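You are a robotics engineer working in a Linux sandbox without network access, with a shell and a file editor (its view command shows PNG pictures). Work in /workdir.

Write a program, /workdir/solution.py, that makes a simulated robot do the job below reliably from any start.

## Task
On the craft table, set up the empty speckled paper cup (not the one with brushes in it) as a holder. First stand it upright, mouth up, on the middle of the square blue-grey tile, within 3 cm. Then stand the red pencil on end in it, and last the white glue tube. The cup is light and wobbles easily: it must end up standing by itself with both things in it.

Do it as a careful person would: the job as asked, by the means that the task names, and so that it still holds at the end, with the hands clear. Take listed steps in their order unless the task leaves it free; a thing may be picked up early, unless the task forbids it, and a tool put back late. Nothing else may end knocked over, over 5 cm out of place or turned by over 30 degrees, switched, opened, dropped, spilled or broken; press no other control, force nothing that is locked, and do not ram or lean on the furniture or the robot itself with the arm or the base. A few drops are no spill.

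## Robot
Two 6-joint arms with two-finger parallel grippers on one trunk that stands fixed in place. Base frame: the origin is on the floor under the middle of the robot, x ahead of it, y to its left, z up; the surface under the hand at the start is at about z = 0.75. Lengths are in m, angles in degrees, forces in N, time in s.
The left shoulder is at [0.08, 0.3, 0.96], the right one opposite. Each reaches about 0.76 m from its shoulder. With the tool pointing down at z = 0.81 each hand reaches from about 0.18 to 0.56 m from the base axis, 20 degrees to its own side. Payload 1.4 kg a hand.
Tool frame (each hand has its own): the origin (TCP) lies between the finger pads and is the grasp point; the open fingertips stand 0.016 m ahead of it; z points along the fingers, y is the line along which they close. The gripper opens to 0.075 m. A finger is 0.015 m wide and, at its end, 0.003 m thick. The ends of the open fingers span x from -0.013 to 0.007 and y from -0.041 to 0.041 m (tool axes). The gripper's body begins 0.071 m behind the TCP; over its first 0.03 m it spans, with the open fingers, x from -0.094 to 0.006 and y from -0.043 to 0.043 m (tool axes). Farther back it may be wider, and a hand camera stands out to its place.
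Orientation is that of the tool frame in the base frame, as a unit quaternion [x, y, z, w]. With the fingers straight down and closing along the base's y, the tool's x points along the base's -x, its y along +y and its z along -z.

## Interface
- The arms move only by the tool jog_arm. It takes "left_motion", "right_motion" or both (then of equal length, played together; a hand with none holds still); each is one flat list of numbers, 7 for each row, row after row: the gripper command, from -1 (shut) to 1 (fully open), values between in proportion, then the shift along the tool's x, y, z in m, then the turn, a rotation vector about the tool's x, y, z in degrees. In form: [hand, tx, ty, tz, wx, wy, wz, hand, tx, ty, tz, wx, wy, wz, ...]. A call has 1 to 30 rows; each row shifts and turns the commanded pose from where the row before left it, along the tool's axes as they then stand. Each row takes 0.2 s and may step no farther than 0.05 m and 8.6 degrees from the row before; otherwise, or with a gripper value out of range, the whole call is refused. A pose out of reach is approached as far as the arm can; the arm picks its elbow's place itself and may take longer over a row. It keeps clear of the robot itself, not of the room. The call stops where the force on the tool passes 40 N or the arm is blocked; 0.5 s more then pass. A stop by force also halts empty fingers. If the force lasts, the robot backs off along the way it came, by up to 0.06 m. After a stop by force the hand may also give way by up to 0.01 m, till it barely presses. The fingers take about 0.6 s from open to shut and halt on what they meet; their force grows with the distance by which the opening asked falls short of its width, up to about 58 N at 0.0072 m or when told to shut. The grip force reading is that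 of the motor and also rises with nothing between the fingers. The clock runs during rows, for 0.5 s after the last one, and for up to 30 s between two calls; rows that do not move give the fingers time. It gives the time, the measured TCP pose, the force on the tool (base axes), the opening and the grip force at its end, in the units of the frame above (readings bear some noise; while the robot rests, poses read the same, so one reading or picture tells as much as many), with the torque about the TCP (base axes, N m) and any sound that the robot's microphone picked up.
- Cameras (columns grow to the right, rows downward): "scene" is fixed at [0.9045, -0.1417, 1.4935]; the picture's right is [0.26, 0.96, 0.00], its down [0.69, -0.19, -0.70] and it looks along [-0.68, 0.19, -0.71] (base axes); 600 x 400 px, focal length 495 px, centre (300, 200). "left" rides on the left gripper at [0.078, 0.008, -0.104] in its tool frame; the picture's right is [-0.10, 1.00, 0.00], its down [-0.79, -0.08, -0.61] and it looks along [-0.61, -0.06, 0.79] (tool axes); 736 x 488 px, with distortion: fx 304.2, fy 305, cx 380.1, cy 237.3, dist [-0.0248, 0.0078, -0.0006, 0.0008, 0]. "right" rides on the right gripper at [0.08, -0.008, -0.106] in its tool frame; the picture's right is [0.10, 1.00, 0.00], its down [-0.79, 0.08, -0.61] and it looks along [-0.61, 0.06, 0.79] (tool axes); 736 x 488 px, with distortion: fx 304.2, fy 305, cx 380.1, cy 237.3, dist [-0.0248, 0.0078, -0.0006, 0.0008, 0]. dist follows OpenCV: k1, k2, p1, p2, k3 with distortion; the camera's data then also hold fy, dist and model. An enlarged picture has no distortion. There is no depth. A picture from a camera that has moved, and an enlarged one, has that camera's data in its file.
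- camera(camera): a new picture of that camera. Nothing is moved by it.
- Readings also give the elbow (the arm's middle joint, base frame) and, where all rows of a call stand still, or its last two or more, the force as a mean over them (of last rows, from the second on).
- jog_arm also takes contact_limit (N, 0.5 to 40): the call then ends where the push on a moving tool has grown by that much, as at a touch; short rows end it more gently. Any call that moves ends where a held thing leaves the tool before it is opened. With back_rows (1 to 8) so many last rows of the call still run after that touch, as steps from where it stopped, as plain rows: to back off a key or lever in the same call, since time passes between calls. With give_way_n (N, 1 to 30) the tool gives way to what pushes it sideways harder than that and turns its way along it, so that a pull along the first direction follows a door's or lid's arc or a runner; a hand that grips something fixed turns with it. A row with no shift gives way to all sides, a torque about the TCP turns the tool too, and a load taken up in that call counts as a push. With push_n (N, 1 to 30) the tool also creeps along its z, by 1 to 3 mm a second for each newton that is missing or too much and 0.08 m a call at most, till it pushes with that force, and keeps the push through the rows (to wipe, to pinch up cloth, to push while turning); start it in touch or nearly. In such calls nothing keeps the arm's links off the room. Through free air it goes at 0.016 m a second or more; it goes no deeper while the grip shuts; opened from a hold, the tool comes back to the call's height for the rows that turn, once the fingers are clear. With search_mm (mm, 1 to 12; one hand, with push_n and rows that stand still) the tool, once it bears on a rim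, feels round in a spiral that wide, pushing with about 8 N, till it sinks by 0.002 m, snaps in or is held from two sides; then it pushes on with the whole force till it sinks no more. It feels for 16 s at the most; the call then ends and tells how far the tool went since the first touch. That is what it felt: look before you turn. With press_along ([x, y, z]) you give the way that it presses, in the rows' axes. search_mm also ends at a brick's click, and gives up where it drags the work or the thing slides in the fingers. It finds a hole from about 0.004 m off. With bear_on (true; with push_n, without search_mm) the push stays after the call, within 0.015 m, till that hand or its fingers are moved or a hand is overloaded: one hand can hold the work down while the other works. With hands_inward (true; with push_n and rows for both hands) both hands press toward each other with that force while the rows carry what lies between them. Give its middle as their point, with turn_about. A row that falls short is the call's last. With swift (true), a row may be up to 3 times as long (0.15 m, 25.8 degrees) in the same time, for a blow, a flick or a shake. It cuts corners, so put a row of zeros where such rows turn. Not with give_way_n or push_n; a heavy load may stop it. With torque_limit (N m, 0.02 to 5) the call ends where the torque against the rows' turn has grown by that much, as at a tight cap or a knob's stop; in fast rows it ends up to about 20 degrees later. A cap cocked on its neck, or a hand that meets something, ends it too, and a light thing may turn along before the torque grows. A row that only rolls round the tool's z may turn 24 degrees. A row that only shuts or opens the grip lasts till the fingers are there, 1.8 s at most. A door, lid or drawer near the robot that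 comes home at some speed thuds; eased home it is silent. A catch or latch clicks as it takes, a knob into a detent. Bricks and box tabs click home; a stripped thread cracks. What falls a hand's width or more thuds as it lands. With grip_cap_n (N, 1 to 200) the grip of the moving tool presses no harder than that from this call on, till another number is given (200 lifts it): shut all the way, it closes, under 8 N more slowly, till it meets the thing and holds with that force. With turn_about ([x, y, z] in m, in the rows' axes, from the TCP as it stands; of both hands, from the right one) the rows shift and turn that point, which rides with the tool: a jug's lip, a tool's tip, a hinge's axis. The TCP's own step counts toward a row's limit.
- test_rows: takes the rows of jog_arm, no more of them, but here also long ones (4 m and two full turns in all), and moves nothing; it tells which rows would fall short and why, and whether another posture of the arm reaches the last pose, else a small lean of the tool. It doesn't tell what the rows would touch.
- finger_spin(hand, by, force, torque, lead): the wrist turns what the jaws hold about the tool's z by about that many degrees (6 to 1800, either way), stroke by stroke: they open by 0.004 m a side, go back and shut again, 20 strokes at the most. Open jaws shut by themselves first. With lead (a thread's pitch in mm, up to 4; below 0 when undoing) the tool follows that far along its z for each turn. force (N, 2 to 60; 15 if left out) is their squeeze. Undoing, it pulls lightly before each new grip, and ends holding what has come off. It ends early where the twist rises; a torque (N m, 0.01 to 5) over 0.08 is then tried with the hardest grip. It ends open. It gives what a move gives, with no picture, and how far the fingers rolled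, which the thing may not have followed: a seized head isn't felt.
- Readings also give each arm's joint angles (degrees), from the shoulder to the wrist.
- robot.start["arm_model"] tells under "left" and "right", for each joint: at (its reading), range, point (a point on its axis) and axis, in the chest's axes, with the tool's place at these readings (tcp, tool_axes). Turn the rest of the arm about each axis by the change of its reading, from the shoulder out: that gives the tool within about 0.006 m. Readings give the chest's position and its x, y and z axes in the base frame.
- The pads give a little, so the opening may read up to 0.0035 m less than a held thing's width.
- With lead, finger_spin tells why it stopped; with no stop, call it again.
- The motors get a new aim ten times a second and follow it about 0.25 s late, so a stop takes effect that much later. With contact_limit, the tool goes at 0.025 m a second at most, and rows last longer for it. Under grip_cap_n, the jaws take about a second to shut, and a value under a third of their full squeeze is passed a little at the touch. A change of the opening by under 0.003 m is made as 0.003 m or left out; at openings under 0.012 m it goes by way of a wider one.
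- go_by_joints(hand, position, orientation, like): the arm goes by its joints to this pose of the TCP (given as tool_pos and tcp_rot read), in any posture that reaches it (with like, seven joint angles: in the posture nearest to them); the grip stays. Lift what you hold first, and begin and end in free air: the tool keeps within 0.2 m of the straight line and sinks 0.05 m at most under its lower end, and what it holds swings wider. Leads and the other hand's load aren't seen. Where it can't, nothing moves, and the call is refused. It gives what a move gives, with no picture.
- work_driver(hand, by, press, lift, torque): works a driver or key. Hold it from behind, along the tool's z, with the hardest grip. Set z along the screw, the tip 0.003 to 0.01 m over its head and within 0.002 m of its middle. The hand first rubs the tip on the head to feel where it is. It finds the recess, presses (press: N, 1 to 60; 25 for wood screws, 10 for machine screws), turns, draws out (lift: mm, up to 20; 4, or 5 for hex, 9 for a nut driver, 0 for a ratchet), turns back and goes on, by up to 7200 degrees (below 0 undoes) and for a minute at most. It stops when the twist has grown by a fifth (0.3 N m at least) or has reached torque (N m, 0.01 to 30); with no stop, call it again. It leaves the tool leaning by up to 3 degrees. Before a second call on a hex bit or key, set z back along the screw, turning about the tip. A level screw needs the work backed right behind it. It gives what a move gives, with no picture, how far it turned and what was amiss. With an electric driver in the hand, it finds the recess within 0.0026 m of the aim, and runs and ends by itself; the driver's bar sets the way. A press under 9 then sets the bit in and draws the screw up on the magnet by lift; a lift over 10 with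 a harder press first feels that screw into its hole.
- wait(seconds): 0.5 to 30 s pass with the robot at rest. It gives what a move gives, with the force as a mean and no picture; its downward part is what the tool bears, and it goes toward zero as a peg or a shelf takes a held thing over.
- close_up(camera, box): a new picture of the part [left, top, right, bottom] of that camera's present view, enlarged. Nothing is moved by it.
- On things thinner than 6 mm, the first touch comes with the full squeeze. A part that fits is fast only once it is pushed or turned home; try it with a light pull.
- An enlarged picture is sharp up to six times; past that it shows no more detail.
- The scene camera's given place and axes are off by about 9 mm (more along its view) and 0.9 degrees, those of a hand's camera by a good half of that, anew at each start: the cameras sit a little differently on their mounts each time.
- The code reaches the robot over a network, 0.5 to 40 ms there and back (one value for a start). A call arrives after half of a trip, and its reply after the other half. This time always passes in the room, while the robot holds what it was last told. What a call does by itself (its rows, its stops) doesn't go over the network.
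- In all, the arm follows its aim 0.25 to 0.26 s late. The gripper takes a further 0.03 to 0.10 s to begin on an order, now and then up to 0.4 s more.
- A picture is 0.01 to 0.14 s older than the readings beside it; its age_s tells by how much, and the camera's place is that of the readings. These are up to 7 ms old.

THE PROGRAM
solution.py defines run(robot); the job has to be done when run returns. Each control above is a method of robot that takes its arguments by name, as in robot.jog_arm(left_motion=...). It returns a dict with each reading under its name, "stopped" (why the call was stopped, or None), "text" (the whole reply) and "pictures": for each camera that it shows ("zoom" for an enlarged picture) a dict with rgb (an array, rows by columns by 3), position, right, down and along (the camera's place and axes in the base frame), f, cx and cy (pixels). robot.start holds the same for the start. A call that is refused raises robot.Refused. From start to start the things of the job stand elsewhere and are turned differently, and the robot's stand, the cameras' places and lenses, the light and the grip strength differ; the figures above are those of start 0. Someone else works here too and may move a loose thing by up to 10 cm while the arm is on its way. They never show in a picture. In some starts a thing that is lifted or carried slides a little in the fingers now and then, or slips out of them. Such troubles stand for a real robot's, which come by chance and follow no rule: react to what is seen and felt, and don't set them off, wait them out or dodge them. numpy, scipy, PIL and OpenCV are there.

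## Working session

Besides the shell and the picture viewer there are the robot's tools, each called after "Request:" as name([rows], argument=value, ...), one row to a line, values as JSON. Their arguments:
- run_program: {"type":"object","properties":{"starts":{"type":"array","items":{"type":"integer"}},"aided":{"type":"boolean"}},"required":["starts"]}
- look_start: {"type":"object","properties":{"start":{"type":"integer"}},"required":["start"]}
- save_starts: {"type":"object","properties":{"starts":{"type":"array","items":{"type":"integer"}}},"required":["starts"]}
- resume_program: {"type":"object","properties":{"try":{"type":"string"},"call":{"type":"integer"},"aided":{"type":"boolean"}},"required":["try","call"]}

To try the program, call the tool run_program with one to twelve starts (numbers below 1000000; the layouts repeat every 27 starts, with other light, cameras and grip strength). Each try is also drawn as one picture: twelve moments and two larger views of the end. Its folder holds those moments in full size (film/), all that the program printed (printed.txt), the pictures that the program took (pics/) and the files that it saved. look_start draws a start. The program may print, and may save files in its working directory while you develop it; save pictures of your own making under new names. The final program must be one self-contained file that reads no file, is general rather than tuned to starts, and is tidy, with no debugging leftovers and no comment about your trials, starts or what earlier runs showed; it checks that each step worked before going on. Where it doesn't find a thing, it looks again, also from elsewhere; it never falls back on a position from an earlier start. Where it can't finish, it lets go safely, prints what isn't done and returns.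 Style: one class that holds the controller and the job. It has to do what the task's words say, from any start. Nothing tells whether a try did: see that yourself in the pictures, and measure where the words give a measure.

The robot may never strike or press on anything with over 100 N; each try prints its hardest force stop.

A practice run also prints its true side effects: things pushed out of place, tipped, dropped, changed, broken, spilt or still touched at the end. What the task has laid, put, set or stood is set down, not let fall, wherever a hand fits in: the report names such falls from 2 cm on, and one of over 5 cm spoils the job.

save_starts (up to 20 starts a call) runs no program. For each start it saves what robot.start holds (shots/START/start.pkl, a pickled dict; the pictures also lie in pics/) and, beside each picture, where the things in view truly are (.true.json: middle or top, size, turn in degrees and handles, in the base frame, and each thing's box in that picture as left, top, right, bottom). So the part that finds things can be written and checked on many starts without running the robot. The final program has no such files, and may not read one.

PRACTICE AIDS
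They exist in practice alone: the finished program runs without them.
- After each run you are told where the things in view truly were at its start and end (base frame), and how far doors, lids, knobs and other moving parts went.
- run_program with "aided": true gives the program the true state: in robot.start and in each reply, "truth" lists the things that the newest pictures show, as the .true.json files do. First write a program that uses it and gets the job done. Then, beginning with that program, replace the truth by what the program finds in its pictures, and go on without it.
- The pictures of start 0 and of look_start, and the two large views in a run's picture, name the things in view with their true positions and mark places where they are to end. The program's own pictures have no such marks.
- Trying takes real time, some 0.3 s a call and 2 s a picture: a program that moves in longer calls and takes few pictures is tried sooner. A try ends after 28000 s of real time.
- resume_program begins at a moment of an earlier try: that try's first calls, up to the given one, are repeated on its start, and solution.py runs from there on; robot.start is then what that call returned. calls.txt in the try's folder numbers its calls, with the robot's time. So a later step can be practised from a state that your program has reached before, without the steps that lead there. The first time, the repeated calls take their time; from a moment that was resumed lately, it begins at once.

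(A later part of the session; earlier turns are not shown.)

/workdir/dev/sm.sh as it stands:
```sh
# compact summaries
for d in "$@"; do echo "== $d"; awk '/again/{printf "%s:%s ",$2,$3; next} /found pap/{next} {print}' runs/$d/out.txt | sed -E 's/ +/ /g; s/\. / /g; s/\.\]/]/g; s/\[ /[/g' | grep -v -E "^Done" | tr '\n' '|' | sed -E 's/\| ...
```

Request:
run_program(starts=[57,58,62,67,71,80], aided=true)

```text
start 57: the program ran to its end; ended at 523 s after 248 calls; force stops 0; side effects: none; picture: runs/016_start57/film.png
truly, at the start (base frame, m): paper cup middle [0.602, 0.018, 0.806], turned -90.0 degrees; work tile top [0.351, -0.002, 0.756], turned 3.0 degrees; pencil middle [0.543, 0.159, 0.754], turned -159.0 degrees; glue tube middle [0.441, -0.147, 0.756], turned -86.0 degrees; mobile phone middle [0.377, -0.349, 0.755], turned -83.0 degrees; unpainted heart middle [0.434, 0.3, 0.754], turned -80.0 degrees; unpainted bear middle [0.371, 0.26, 0.754], turned -75.0 degrees; clay cat charm middle [0.46, -0.29, 0.757], turned -90.0 degrees; unpainted bear middle [0.351, 0.33, 0.754], turned -110.0 degrees; yellow swivel ring middle [0.455, -0.267, 0.752], turned to -0.0 degrees (shut -100.0, open 100.0); unpainted heart middle [0.449, 0.366, 0.754], turned -125.0 degrees; bear key charm middle [0.446, -0.217, 0.754], turned -90.0 degrees; acrylic clay roller middle [0.41, 0.443, 0.762], turned -87.0 degrees; clay star bead middle [0.462, -0.166, 0.754], turned -91.0 degrees; case snap tab middle [0.57, -0.202, 0.817], turned to -0.0 degrees (shut 0.0, open 25.0); findings case middle [0.566, -0.289, 0.758], turned -15.0 degrees
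truly, at the end (base frame, m): paper cup middle [0.351, -0.004, 0.812], turned -110.0 degrees; work tile top [0.351, -0.002, 0.756], turned 3.0 degrees; pencil middle [0.369, -0.024, 0.845], turned -46.0 degrees; glue tube middle [0.354, -0.003, 0.811], turned -65.0 degrees; unpainted bear middle [0.371, 0.26, 0.754], turned -75.0 degrees; unpainted bear middle [0.351, 0.33, 0.754], turned -110.0 degrees; mobile phone middle [0.377, -0.349, 0.755], turned -83.0 degrees; unpainted heart middle [0.434, 0.3, 0.754], turned -80.0 degrees; clay cat charm middle [0.46, -0.29, 0.757], turned -90.0 degrees; yellow swivel ring middle [0.455, -0.267, 0.752], turned to -0.0 degrees (shut -100.0, open 100.0); bear key charm middle [0.446, -0.217, 0.754], turned -90.0 degrees; unpainted heart middle [0.449, 0.366, 0.754], turned -125.0 degrees; acrylic clay roller middle [0.41, 0.443, 0.762], turned -87.0 degrees; clay star bead middle [0.462, -0.166, 0.754], turned -91.0 degrees; case snap tab middle [0.57, -0.202, 0.817], turned to -0.0 degrees (shut 0.0, open 25.0); case lid middle [0.583, -0.226, 0.786], turned to 136.2 degrees (shut 0.0, open 136.0)
truly, parts that move: yellow swivel ring turns from -100 (shut) to 100 (open) degrees: -0 at the start, -0 to -0 on the way, -0 at the end; case snap tab turns from 0 (shut) to 25 (open) degrees: -0 at the start, -0 to -0 on the way, -0 at the end; blue clasp gate turns from 0 (shut) to 28 (open) degrees: -0 at the start, -0 to -0 on the way, -0 at the end; blue swivel ring turns from 0 (shut) to 360 (open) degrees: -0 at the start, -0 to -0 on the way, -0 at the end; pliers handle turns from 0 (shut) to 34 (open) degrees: -0 at the start, -0 to -0 on the way, -0 at the end; case lid turns from 0 (shut) to 136 (open) degrees: 136.2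 at the start, 136.2 to 136.2 on the way, 136.2 at the end; box flap turns from 178 (shut) to 0 (open) degrees: -0 at the start, -0 to -0 on the way, -0 at the end; pink swivel ring turns from 0 (shut) to 360 (open) degrees: -0 at the start, -0 to -0 on the way, -0 at the end

start 58: the program ran to its end; ended at 515 s after 242 calls; force stops 0; side effects: none; picture: runs/016_start58/film.png
truly, at the start (base frame, m): paper cup middle [0.552, 0.068, 0.806], turned -90.0 degrees; work tile top [0.37, 0.05, 0.756], turned -90.0 degrees; pencil middle [0.481, 0.293, 0.754], turned -10.0 degrees; glue tube middle [0.391, -0.097, 0.756], turned -86.0 degrees; phone side button middle [0.362, -0.334, 0.755], slid to -0.0 (shut 0.0, open 0.001); unpainted heart middle [0.384, 0.35, 0.754], turned -80.0 degrees; clay cat charm middle [0.41, -0.24, 0.757], turned -90.0 degrees; mobile phone middle [0.327, -0.299, 0.755], turned -83.0 degrees; unpainted bear middle [0.321, 0.31, 0.754], turned -75.0 degrees; yellow swivel ring middle [0.405, -0.217, 0.752], turned to -0.0 degrees (shut -100.0, open 100.0); unpainted heart middle [0.399, 0.416, 0.754], turned -125.0 degrees; unpainted bear middle [0.301, 0.38, 0.754], turned -110.0 degrees; findings case middle [0.516, -0.239, 0.758], turned -15.0 degrees; bear key charm middle [0.396, -0.167, 0.754], turned -90.0 degrees; jump ring middle [0.523, -0.259, 0.752], turned -30.0 degrees; jump ring middle [0.528, -0.242, 0.752], turned -90.0 degrees
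truly, at the end (base frame, m): paper cup middle [0.379, 0.047, 0.812], turned -98.0 degrees; pencil middle [0.4, 0.03, 0.845], turned -46.0 degrees; glue tube middle [0.381, 0.049, 0.811], turned -56.0 degrees; phone side button middle [0.362, -0.334, 0.755], slid to -0.0 (shut 0.0, open 0.001); clay cat charm middle [0.41, -0.24, 0.757], turned -90.0 degrees; mobile phone middle [0.327, -0.299, 0.755], turned -83.0 degrees; unpainted heart middle [0.384, 0.35, 0.754], turned -80.0 degrees; unpainted bear middle [0.321, 0.31, 0.754], turned -75.0 degrees; yellow swivel ring middle [0.405, -0.217, 0.752], turned to -0.0 degrees (shut -100.0, open 100.0); unpainted bear middle [0.301, 0.38, 0.754], turned -110.0 degrees; unpainted heart middle [0.399, 0.416, 0.754], turned -125.0 degrees; bear key charm middle [0.396, -0.167, 0.754], turned -90.0 degrees; case snap tab middle [0.52, -0.152, 0.817], turned to -0.0 degrees (shut 0.0, open 25.0); findings case middle [0.516, -0.239, 0.758], turned -15.0 degrees; jump ring middle [0.523, -0.259, 0.752], turned -30.0 degrees; star key clasp middle [0.35, -0.449, 0.752], turned -90.0 degrees
truly, parts that move: phone side button slides from 0 (shut) to 1 (open) mm: -0 at the start, -0 to -0 on the way, -0 at the end; yellow swivel ring turns from -100 (shut) to 100 (open) degrees: -0 at the start, -0 to -0 on the way, -0 at the end; blue clasp gate turns from 0 (shut) to 28 (open) degrees: -0 at the start, -0 to -0 on the way, -0 at the end; blue swivel ring turns from 0 (shut) to 360 (open) degrees: -0 at the start, -0 to -0 on the way, -0 at the end; case snap tab turns from 0 (shut) to 25 (open) degrees: -0 at the start, -0 to -0 on the way, -0 at the end; case lid turns from 0 (shut) to 136 (open) degrees: 136.2 at the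 start, 136.2 to 136.2 on the way, 136.2 at the end; box flap turns from 178 (shut) to 0 (open) degrees: -0 at the start, -0 to -0 on the way, -0 at the end; pliers handle turns from 0 (shut) to 34 (open) degrees: -0 at the start, -0 to -0 on the way, -0 at the end

start 62: the program ran to its end; ended at 523 s after 241 calls; force stops 0; side effects: none; picture: runs/016_start62/film.png
truly, at the start (base frame, m): paper cup middle [0.602, 0.018, 0.806], turned -90.0 degrees; work tile top [0.381, 0.009, 0.756], turned -95.0 degrees; pencil middle [0.54, 0.17, 0.754], turned 167.0 degrees; glue tube middle [0.441, -0.147, 0.756], turned -86.0 degrees; unpainted heart middle [0.434, 0.3, 0.754], turned -80.0 degrees; mobile phone middle [0.377, -0.349, 0.755], turned -83.0 degrees; unpainted bear middle [0.371, 0.26, 0.754], turned -75.0 degrees; clay cat charm middle [0.46, -0.29, 0.757], turned -90.0 degrees; unpainted bear middle [0.351, 0.33, 0.754], turned -110.0 degrees; yellow swivel ring middle [0.455, -0.267, 0.752], turned to -0.0 degrees (shut -100.0, open 100.0); unpainted heart middle [0.449, 0.366, 0.754], turned -125.0 degrees; bear key charm middle [0.446, -0.217, 0.754], turned -90.0 degrees; acrylic clay roller middle [0.41, 0.443, 0.762], turned -87.0 degrees; clay star bead middle [0.462, -0.166, 0.754], turned -91.0 degrees; case snap tab middle [0.57, -0.202, 0.817], turned to -0.0 degrees (shut 0.0, open 25.0); findings case middle [0.566, -0.289, 0.758], turned -15.0 degrees
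truly, at the end (base frame, m): paper cup middle [0.38, 0.007, 0.812], turned -105.0 degrees; work tile top [0.381, 0.009, 0.756], turned -95.0 degrees; pencil middle [0.402, -0.008, 0.845], turned -42.0 degrees; glue tube middle [0.383, 0.011, 0.811], turned -63.0 degrees; unpainted bear middle [0.371, 0.26, 0.754], turned -75.0 degrees; unpainted bear middle [0.351, 0.33, 0.754], turned -110.0 degrees; mobile phone middle [0.377, -0.349, 0.755], turned -83.0 degrees; unpainted heart middle [0.434, 0.3, 0.754], turned -80.0 degrees; clay cat charm middle [0.46, -0.29, 0.757], turned -90.0 degrees; yellow swivel ring middle [0.455, -0.267, 0.752], turned to -0.0 degrees (shut -100.0, open 100.0); unpainted heart middle [0.449, 0.366, 0.754], turned -125.0 degrees; bear key charm middle [0.446, -0.217, 0.754], turned -90.0 degrees; acrylic clay roller middle [0.41, 0.443, 0.762], turned -87.0 degrees; clay star bead middle [0.462, -0.166, 0.754], turned -91.0 degrees; case snap tab middle [0.57, -0.202, 0.817], turned to -0.0 degrees (shut 0.0, open 25.0); findings case middle [0.566, -0.289, 0.758], turned -15.0 degrees
truly, parts that move: yellow swivel ring turns from -100 (shut) to 100 (open) degrees: -0 at the start, -0 to -0 on the way, -0 at the end; case snap tab turns from 0 (shut) to 25 (open) degrees: -0 at the start, -0 to -0 on the way, -0 at the end; blue clasp gate turns from 0 (shut) to 28 (open) degrees: -0 at the start, -0 to -0 on the way, -0 at the end; blue swivel ring turns from 0 (shut) to 360 (open) degrees: -0 at the start, -0 to -0 on the way, -0 at the end; case lid turns from 0 (shut) to 136 (open) degrees: 136.2 at the start, 136.2 to 136.2 on the way, 136.2 at the end; box flap turns from 178 (shut) to 0 (open) degrees: -0 at the start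, -0 to -0 on the way, -0 at the end; pliers handle turns from 0 (shut) to 34 (open) degrees: -0 at the start, -0 to -0 on the way, -0 at the end; pink swivel ring turns from 0 (shut) to 360 (open) degrees: -0 at the start, -0 to -0 on the way, -0 at the end

start 67: the program ran to its end; ended at 453 s after 219 calls; force stops 0; side effects: none; picture: runs/016_start67/film.png
truly, at the start (base frame, m): paper cup middle [0.602, -0.032, 0.806], turned -90.0 degrees; work tile top [0.414, -0.004, 0.756], turned 92.0 degrees; pencil middle [0.451, 0.127, 0.754], turned 7.0 degrees; glue tube middle [0.441, -0.197, 0.756], turned -86.0 degrees; unpainted bear middle [0.351, 0.28, 0.754], turned -110.0 degrees; unpainted heart middle [0.449, 0.316, 0.754], turned -125.0 degrees; bear key charm middle [0.446, -0.267, 0.754], turned -90.0 degrees; yellow swivel ring middle [0.455, -0.317, 0.752], turned to -0.0 degrees (shut -100.0, open 100.0); unpainted heart middle [0.434, 0.25, 0.754], turned -80.0 degrees; clay cat charm middle [0.46, -0.34, 0.757], turned -90.0 degrees; acrylic clay roller middle [0.41, 0.393, 0.762], turned -87.0 degrees; unpainted bear middle [0.371, 0.21, 0.754], turned -75.0 degrees; mobile phone middle [0.377, -0.399, 0.755], turned -83.0 degrees; clay star bead middle [0.462, -0.216, 0.754], turned -91.0 degrees; glue cap middle [0.492, -0.194, 0.759], turned -86.0 degrees; case snap tab middle [0.57, -0.252, 0.817], turned to -0.0 degrees (shut 0.0, open 25.0)
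truly, at the end (base frame, m): paper cup middle [0.422, -0.004, 0.812], turned -90.0 degrees; work tile top [0.414, -0.004, 0.756], turned 92.0 degrees; pencil middle [0.444, -0.02, 0.845], turned -43.0 degrees; glue tube middle [0.43, 0.005, 0.814], turned -60.0 degrees; unpainted bear middle [0.351, 0.28, 0.754], turned -110.0 degrees; bear key charm middle [0.446, -0.267, 0.754], turned -90.0 degrees; unpainted heart middle [0.434, 0.25, 0.754], turned -80.0 degrees; unpainted heart middle [0.449, 0.316, 0.754], turned -125.0 degrees; yellow swivel ring middle [0.455, -0.317, 0.752], turned to -0.0 degrees (shut -100.0, open 100.0); clay cat charm middle [0.46, -0.34, 0.757], turned -90.0 degrees; acrylic clay roller middle [0.41, 0.393, 0.762], turned -87.0 degrees; unpainted bear middle [0.371, 0.21, 0.754], turned -75.0 degrees; mobile phone middle [0.377, -0.399, 0.755], turned -83.0 degrees; clay star bead middle [0.462, -0.216, 0.754], turned -91.0 degrees; case snap tab middle [0.57, -0.252, 0.817], turned to -0.0 degrees (shut 0.0, open 25.0); star key clasp middle [0.461, -0.152, 0.752], turned -90.0 degrees
truly, parts that move: yellow swivel ring turns from -100 (shut) to 100 (open) degrees: -0 at the start, -0 to -0 on the way, -0 at the end; case snap tab turns from 0 (shut) to 25 (open) degrees: -0 at the start, -0 to -0 on the way, -0 at the end; blue clasp gate turns from 0 (shut) to 28 (open) degrees: -0 at the start, -0 to -0 on the way, -0 at the end; blue swivel ring turns from 0 (shut) to 360 (open) degrees: -0 at the start, -0 to -0 on the way, -0 at the end; case lid turns from 0 (shut) to 136 (open) degrees: 136.2 at the start, 136.2 to 136.2 on the way, 136.2 at the end; box flap turns from 178 (shut) to 0 (open) degrees: -0 at the start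, -0 to -0 on the way, -0 at the end; pliers handle turns from 0 (shut) to 34 (open) degrees: -0 at the start, -0 to -0 on the way, -0 at the end; chain link turns from -100 (shut) to 100 (open) degrees: -0.1 at the start, -0.1 to -0.1 on the way, -0.1 at the end

start 71: the program ran to its end; ended at 474 s after 225 calls; force stops 0; side effects: none; picture: runs/016_start71/film.png
truly, at the start (base frame, m): paper cup middle [0.602, 0.018, 0.806], turned -90.0 degrees; work tile top [0.42, 0.0, 0.756], turned -90.0 degrees; pencil middle [0.328, 0.176, 0.754], turned -89.0 degrees; glue tube middle [0.441, -0.147, 0.756], turned -86.0 degrees; unpainted heart middle [0.434, 0.3, 0.754], turned -80.0 degrees; mobile phone middle [0.377, -0.349, 0.755], turned -83.0 degrees; unpainted bear middle [0.371, 0.26, 0.754], turned -75.0 degrees; clay cat charm middle [0.46, -0.29, 0.757], turned -90.0 degrees; unpainted bear middle [0.351, 0.33, 0.754], turned -110.0 degrees; yellow swivel ring middle [0.455, -0.267, 0.752], turned to -0.0 degrees (shut -100.0, open 100.0); phone side button middle [0.412, -0.384, 0.755], slid to -0.0 (shut 0.0, open 0.001); unpainted heart middle [0.449, 0.366, 0.754], turned -125.0 degrees; bear key charm middle [0.446, -0.217, 0.754], turned -90.0 degrees; acrylic clay roller middle [0.41, 0.443, 0.762], turned -87.0 degrees; clay star bead middle [0.462, -0.166, 0.754], turned -91.0 degrees; case snap tab middle [0.57, -0.202, 0.817], turned to -0.0 degrees (shut 0.0, open 25.0)
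truly, at the end (base frame, m): paper cup middle [0.428, -0.003, 0.812], turned -96.0 degrees; work tile top [0.42, 0.0, 0.756], turned -90.0 degrees; pencil middle [0.422, 0.022, 0.844], turned 104.0 degrees; glue tube middle [0.436, -0.005, 0.812], turned -49.0 degrees; unpainted bear middle [0.371, 0.26, 0.754], turned -75.0 degrees; unpainted bear middle [0.351, 0.33, 0.754], turned -110.0 degrees; mobile phone middle [0.377, -0.349, 0.755], turned -83.0 degrees; unpainted heart middle [0.434, 0.3, 0.754], turned -80.0 degrees; clay cat charm middle [0.46, -0.29, 0.757], turned -90.0 degrees; yellow swivel ring middle [0.455, -0.267, 0.752], turned to -0.0 degrees (shut -100.0, open 100.0); unpainted heart middle [0.449, 0.366, 0.754], turned -125.0 degrees; bear key charm middle [0.446, -0.217, 0.754], turned -90.0 degrees; acrylic clay roller middle [0.41, 0.443, 0.762], turned -87.0 degrees; clay star bead middle [0.462, -0.166, 0.754], turned -91.0 degrees; case snap tab middle [0.57, -0.202, 0.817], turned to -0.0 degrees (shut 0.0, open 25.0); findings case middle [0.566, -0.289, 0.758], turned -15.0 degrees
truly, parts that move: yellow swivel ring turns from -100 (shut) to 100 (open) degrees: -0 at the start, -0 to -0 on the way, -0 at the end; phone side button slides from 0 (shut) to 1 (open) mm: -0 at the start, -0 to -0 on the way, -0 at the end; case snap tab turns from 0 (shut) to 25 (open) degrees: -0 at the start, -0 to -0 on the way, -0 at the end; blue clasp gate turns from 0 (shut) to 28 (open) degrees: -0 at the start, -0 to -0 on the way, -0 at the end; blue swivel ring turns from 0 (shut) to 360 (open) degrees: -0 at the start, -0 to -0 on the way, -0 at the end; case lid turns from 0 (shut) to 136 (open) degrees: 136.2 at the start, 136.2 to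 136.2 on the way, 136.2 at the end; pliers handle turns from 0 (shut) to 34 (open) degrees: -0 at the start, -0 to -0 on the way, -0 at the end; box flap turns from 178 (shut) to 0 (open) degrees: -0 at the start, -0 to -0 on the way, -0 at the end

start 80: the program ran to its end; ended at 471 s after 215 calls; force stops 0; side effects: none; picture: runs/016_start80/film.png
truly, at the start (base frame, m): paper cup middle [0.552, 0.068, 0.806], turned -90.0 degrees; work tile top [0.316, 0.046, 0.756], turned 86.0 degrees; pencil middle [0.497, 0.238, 0.754], turned -157.0 degrees; glue tube middle [0.391, -0.097, 0.756], turned -86.0 degrees; phone side button middle [0.362, -0.334, 0.755], slid to -0.0 (shut 0.0, open 0.001); clay cat charm middle [0.41, -0.24, 0.757], turned -90.0 degrees; unpainted heart middle [0.384, 0.35, 0.754], turned -80.0 degrees; mobile phone middle [0.327, -0.299, 0.755], turned -83.0 degrees; unpainted bear middle [0.321, 0.31, 0.754], turned -75.0 degrees; yellow swivel ring middle [0.405, -0.217, 0.752], turned to -0.0 degrees (shut -100.0, open 100.0); unpainted heart middle [0.399, 0.416, 0.754], turned -125.0 degrees; unpainted bear middle [0.301, 0.38, 0.754], turned -110.0 degrees; findings case middle [0.516, -0.239, 0.758], turned -15.0 degrees; jump ring middle [0.523, -0.259, 0.752], turned -30.0 degrees; bear key charm middle [0.396, -0.167, 0.754], turned -90.0 degrees; jump ring middle [0.528, -0.242, 0.752], turned -90.0 degrees
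truly, at the end (base frame, m): paper cup middle [0.317, 0.044, 0.812], turned -103.0 degrees; work tile top [0.316, 0.046, 0.756], turned 86.0 degrees; pencil middle [0.337, 0.026, 0.845], turned 137.0 degrees; glue tube middle [0.32, 0.046, 0.811], turned -67.0 degrees; phone side button middle [0.362, -0.334, 0.755], slid to -0.0 (shut 0.0, open 0.001); clay cat charm middle [0.41, -0.24, 0.757], turned -90.0 degrees; mobile phone middle [0.327, -0.299, 0.755], turned -83.0 degrees; unpainted bear middle [0.321, 0.31, 0.754], turned -75.0 degrees; unpainted heart middle [0.384, 0.35, 0.754], turned -80.0 degrees; yellow swivel ring middle [0.405, -0.217, 0.752], turned to -0.0 degrees (shut -100.0, open 100.0); unpainted bear middle [0.301, 0.38, 0.754], turned -110.0 degrees; unpainted heart middle [0.399, 0.416, 0.754], turned -125.0 degrees; bear key charm middle [0.396, -0.167, 0.754], turned -90.0 degrees; case snap tab middle [0.52, -0.152, 0.817], turned to -0.0 degrees (shut 0.0, open 25.0); findings case middle [0.516, -0.239, 0.758], turned -15.0 degrees; jump ring middle [0.523, -0.259, 0.752], turned -30.0 degrees
truly, parts that move: phone side button slides from 0 (shut) to 1 (open) mm: -0 at the start, -0 to -0 on the way, -0 at the end; yellow swivel ring turns from -100 (shut) to 100 (open) degrees: -0 at the start, -0 to -0 on the way, -0 at the end; blue clasp gate turns from 0 (shut) to 28 (open) degrees: -0 at the start, -0 to -0 on the way, -0 at the end; blue swivel ring turns from 0 (shut) to 360 (open) degrees: -0 at the start, -0 to -0 on the way, -0 at the end; pliers handle turns from 0 (shut) to 34 (open) degrees: -0 at the start, -0 to -0 on the way, -0 at the end; case snap tab turns from 0 (shut) to 25 (open) degrees: -0 at the start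, -0 to -0 on the way, -0 at the end; case lid turns from 0 (shut) to 136 (open) degrees: 136.2 at the start, 136.2 to 136.2 on the way, 136.2 at the end; box flap turns from 178 (shut) to 0 (open) degrees: -0 at the start, -0 to -0 on the way, -0 at the end
```

```bash
cd /workdir; ls; ls dev; wc -l dev/p[0-9].py solution.py; bash dev/sm.sh 016_start{57,58,62,67,71,80} | cut -c1-220 | head -150
```

```text
dev
dev_ctx2
pics
runs
shots
solution.py
start0
a.py
cal1.pkl
cal1.py
cal2.py
cal3.pkl
cal3.py
cal4.py
cal5.py
cal6.py
cam.py
ed.py
kin.py
lib.py
m0.png
m1.png
m2.png
mm.py
mont.py
p1.py
p2.py
p3.py
p4.py
sh.py
sm.sh
t1.py
t10.py
t11.py
t12.py
t13.py
t14.py
t15.py
t16.py
t17.py
t18.py
t19.py
t1_1.pkl
t1_12.pkl
t1_19.pkl
t1_23.pkl
t2.py
t20.py
t21.py
t22.py
t23.py
t24.py
t25.py
t3.py
t4.py
t5.py
t6.py
t7.py
t8.py
t9.py
tail.py
truth.py
vis.py
x1.py
x2.py
x3.py
x4.py
x5.py
   556 dev/p1.py
   194 dev/p2.py
   139 dev/p3.py
   311 dev/p4.py
  1248 solution.py
  2448 total
== 016_start57
cal 0.68 [3.7 -0.8 0 ]| plan l 0.4 [0 38 108] [77 -7 -64]|pap:0.36 pap:0.39 took 0.006 [0 7 -1]| bring [8.7 780.8 0 ]| 19 grip 0.63 [-0 2 1 1 -2 -2 -5] [1 2 -1]| 23 in pen 0.10 glu 0.22 cup [0 -1 -0]
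25 found pen 0.90 [540 162 754] [-7 4 0]| plan l 4.4 [-11 -0 88] [97 -0 -26] [500 182 754] -129.0|pen:0.92 pen:0.87 took 0.006 [-10 1 1]| bring [0 776.7 0 ]
29 found pen 0.91 [503 184 754] [-7 1 0]| plan l 0.9 [-11 -0 32] [98 0 21]|pen:0.91 pen:0.91 took 0.0062 [-1 -2 1]| 34 grip 0.93 [-0 -1 1 0 -1 -0 2] [4 1 4]|pap:0.59 entry [2 -2 0 -0 62 0] 0.0 pen [368 -24 845] y-46 t72|
41 found glu 0.56 [443 -152 756] [-2 -4 0]| plan r 14.5 [-11 0 45] [97 0 26] [383 -192 756] 53.0|glu:0.63 glu:0.62 took 0.02 [-6 1 1]| bring [0.9 777 0 ]
45 found glu 0.55 [387 -191 756] [-4 -2 0]| plan r 6.3 [-11 0 90] [98 0 -17]|glu:0.72 glu:0.69 took 0.0164 [-7 0 1]| 50 grip 0.46 [1 -2 -0 0 -1 1 2] [1 2 4]|pap:0.44 entry [-15 -6 13 -10 56 0] 3.4 glu [354 -3 811] y-65 t
== 016_start58
cal 0.73 [3.2 1.2 0 ]| plan l 0.1 [0 38 108] [77 -7 -64]|pap:0.53 pap:0.46 took 0.0053 [-4 0 1]| bring [4.7 777.9 0 ]| 18 grip 0.64 [-0 1 1 0 -1 -1 -1] [-2 0 1]| 22 in pen 0.10 glu 0.22 cup [6 -1 -0]
24 found pen 0.92 [485 296 754] [1 2 0]| plan l 3.2 [-11 0 125] [100 0 7]|pen:0.92 pen:0.91 took 0.0059 [-1 -6 0]| 29 grip 0.90 [0 5 0 0 1 0 3] [0 -3 10]|pap:0.57 entry [-0 -1 2 -1 80 0] 0.2 pen [400 30 845] y-41 t78| 33
35 found glu 0.59 [394 -99 756] [0 -3 0]| plan r 16.2 [-11 0 45] [97 0 26] [334 -139 756] 33.0|glu:0.65 glu:0.63 took 0.0195 [0 0 0]| bring [0.6 776.6 0 ]
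39 found glu 0.61 [334 -142 756] [-3 -3 0]| plan r 7.0 [-10 0 92] [93 0 -37]|glu:0.69 glu:0.70 Trouble: the right arm did not get where it was sent: stopped in row 4 (right hand): the held thing left the tool; the comman
47 found glu 0.60 [339 -141 756] [-1 -2 0]| plan r 7.3 [-10 0 92] [93 0 -37]|glu:0.72 glu:0.71 took 0.0162 [-5 1 1]| 52 grip 0.49 [0 -2 0 -1 1 0 -0] [-3 1 5]|pap:0.39 entry [-14 -11 4 -4 46 0] 0.6 glu [381 49 811] y-56 t
== 016_start62
cal 0.87 [2.9 -0.8 0 ]| plan l 0.2 [0 38 108] [77 -7 -64]|pap:0.40 pap:0.48 took 0.0055 [-3 8 1]| bring [8.9 780.9 0 ]| 19 grip 0.51 [-2 -1 3 -1 -2 -1 -1] [0 -1 0]| 23 in pen 0.10 glu 0.24 cup [-0 -2 -0]
25 found pen 0.90 [534 175 754] [-9 6 0]| plan l 5.4 [-11 -0 88] [97 -0 -26] [534 175 754] -132.0|pen:0.89 pen:0.86 took 0.0057 [-11 3 1]| bring [0 775.2 0 ]
29 found pen 0.91 [538 179 754] [-6 1 0]| plan l 1.5 [-11 0 128] [98 0 -21]|pen:0.91 pen:0.91 took 0.0061 [-4 2 0]| 34 grip 0.87 [-0 1 1 0 -2 -0 6] [2 -2 9]|pap:0.66 entry [2 -1 0 -0 62 0] 0.0 pen [398 -10 844] y-42 t71|
41 found glu 0.56 [441 -153 756] [-3 -5 0]| plan r 14.7 [-11 0 45] [97 0 26] [381 -193 756] 44.0|glu:0.68 glu:0.66 took 0.0199 [-5 -1 2]| bring [0.9 776.1 0 ]
45 found glu 0.57 [386 -196 756] [-6 -6 0]| plan r 5.6 [-10 0 92] [93 0 -37]|glu:0.68 glu:0.68 took 0.0165 [-6 -4 2]| 50 grip 0.40 [0 2 -1 -0 -1 -0 -2] [-1 -2 3]|pap:0.48 entry [-16 -8 9 -12 46 -1] 2.2 glu [383 11 811] y
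== 016_start67
cal 0.66 [5.5 2.5 0 ]| plan l 0.3 [0 38 108] [77 -7 -64]|pap:0.56 pap:0.59 took 0.0061 [-3 0 1]| bring [0 776.3 0 ]| 19 grip 0.52 [-0 0 0 0 -1 -0 -0] [-3 -4 0]| 23 in pen 0.09 glu 0.25 cup [6 0 -0]
25 found pen 0.92 [457 131 754] [1 2 0]| plan l 1.6 [-11 -0 45] [100 0 7]|pen:0.91 pen:0.91 took 0.0061 [0 -3 0]| 30 grip 0.91 [0 2 -2 -0 1 0 -2] [1 -3 8]|pap:0.64 entry [2 -2 0 -0 73 -0] 0.0 pen [443 -20 845] y-40 t75| 
36 found glu 0.54 [445 -200 756] [-2 -5 0]| plan r 13.6 [-11 0 48] [100 0 0] [365 -260 756] 64.0|glu:0.67 glu:0.68 took 0.0201 [-2 -5 1]| bring [1 777.5 0 ]
40 found glu 0.58 [364 -261 756] [-4 -7 0]| plan r 3.4 [-10 0 92] [93 0 -37]|glu:0.68 glu:0.69 took 0.0163 [-4 -5 0]| 45 grip 0.44 [-1 1 2 -1 -0 -0 -13] [-4 -4 -8]| 47 grip 0.41 [-0 0 -1 -1 1 -0 -1] [-3 -6 -9]|pap:0.54 e
== 016_start71
cal 0.76 [2.4 0.3 0 ]| plan l 0.1 [0 38 108] [77 -7 -64]|pap:0.54 pap:0.57 took 0.006 [-1 0 -1]| bring [0.8 777.3 0 ]| 23 grip 0.53 [-0 2 0 -0 -1 0 1] [-3 -1 1]| 27 in pen 0.09 glu 0.24 cup [5 -2 -0]
29 found pen 0.92 [327 172 754] [-4 -4 0]| plan l 4.0 [-11 0 125] [100 0 7]|pen:0.91 pen:0.90 took 0.006 [-4 -6 0]| 34 grip 0.90 [-0 1 -3 1 -0 1 2] [-1 -2 8]|pap:0.62 entry [2 -2 -1 1 80 -0] 0.0 pen [426 22 844] y94 t100
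40 found glu 0.57 [443 -150 756] [0 -3 0]| plan r 17.0 [-11 0 45] [97 0 26] [383 -150 756] 3.0|glu:0.66 glu:0.62 took 0.0202 [-3 2 1]| bring [0.6 776.8 0 ]
44 found glu 0.62 [388 -153 756] [0 -3 0]| plan r 9.1 [-10 0 91] [96 0 -28]|glu:0.67 glu:0.68 took 0.0163 [-4 1 2]| 49 grip 0.44 [0 -0 1 -0 -1 0 -1] [-3 2 3]|pap:0.47 entry [-10 -13 10 -9 52 -4] 2.4 glu [436 -5 812] y-49
== 016_start80
cal 0.5 [2.3 -0.2 0 ]| plan l 0.2 [0 38 108] [77 -7 -64]|pap:0.55 pap:0.59 took 0.0049 [-2 5 1]| bring [3.2 780.5 0 ]| 19 grip 0.66 [-2 1 2 0 -1 -1 -1] [-1 2 0]| 23 in pen 0.09 glu 0.21 cup [1 -1 -0]
25 found pen 0.93 [493 239 754] [-6 1 0]| plan l 3.6 [-11 0 125] [100 0 7]|pen:0.95 pen:0.94 took 0.0061 [-6 1 0]| 30 grip 0.92 [-0 1 0 -0 -1 0 0] [0 2 -1]|pap:0.63 Trouble: the left arm cannot reach the pose it needs.| 
38 found glu 0.57 [392 -100 756] [-1 -3 0]| plan r 13.9 [-11 0 48] [100 0 0] [332 -140 756] 43.0|glu:0.69 glu:0.68 took 0.0201 [-4 1 2]| bring [1.4 776.8 0 ]
42 found glu 0.55 [336 -140 756] [-2 -2 0]| plan r 4.7 [-10 0 92] [93 0 -37]|glu:0.66 glu:0.68 took 0.0163 [-6 -1 2]| 47 grip 0.49 [-0 -1 0 -0 1 1 0] [-1 0 5]|pap:0.47 entry [-17 -6 12 -23 48 -2] 4.0 glu [320 46 811] y-6
```

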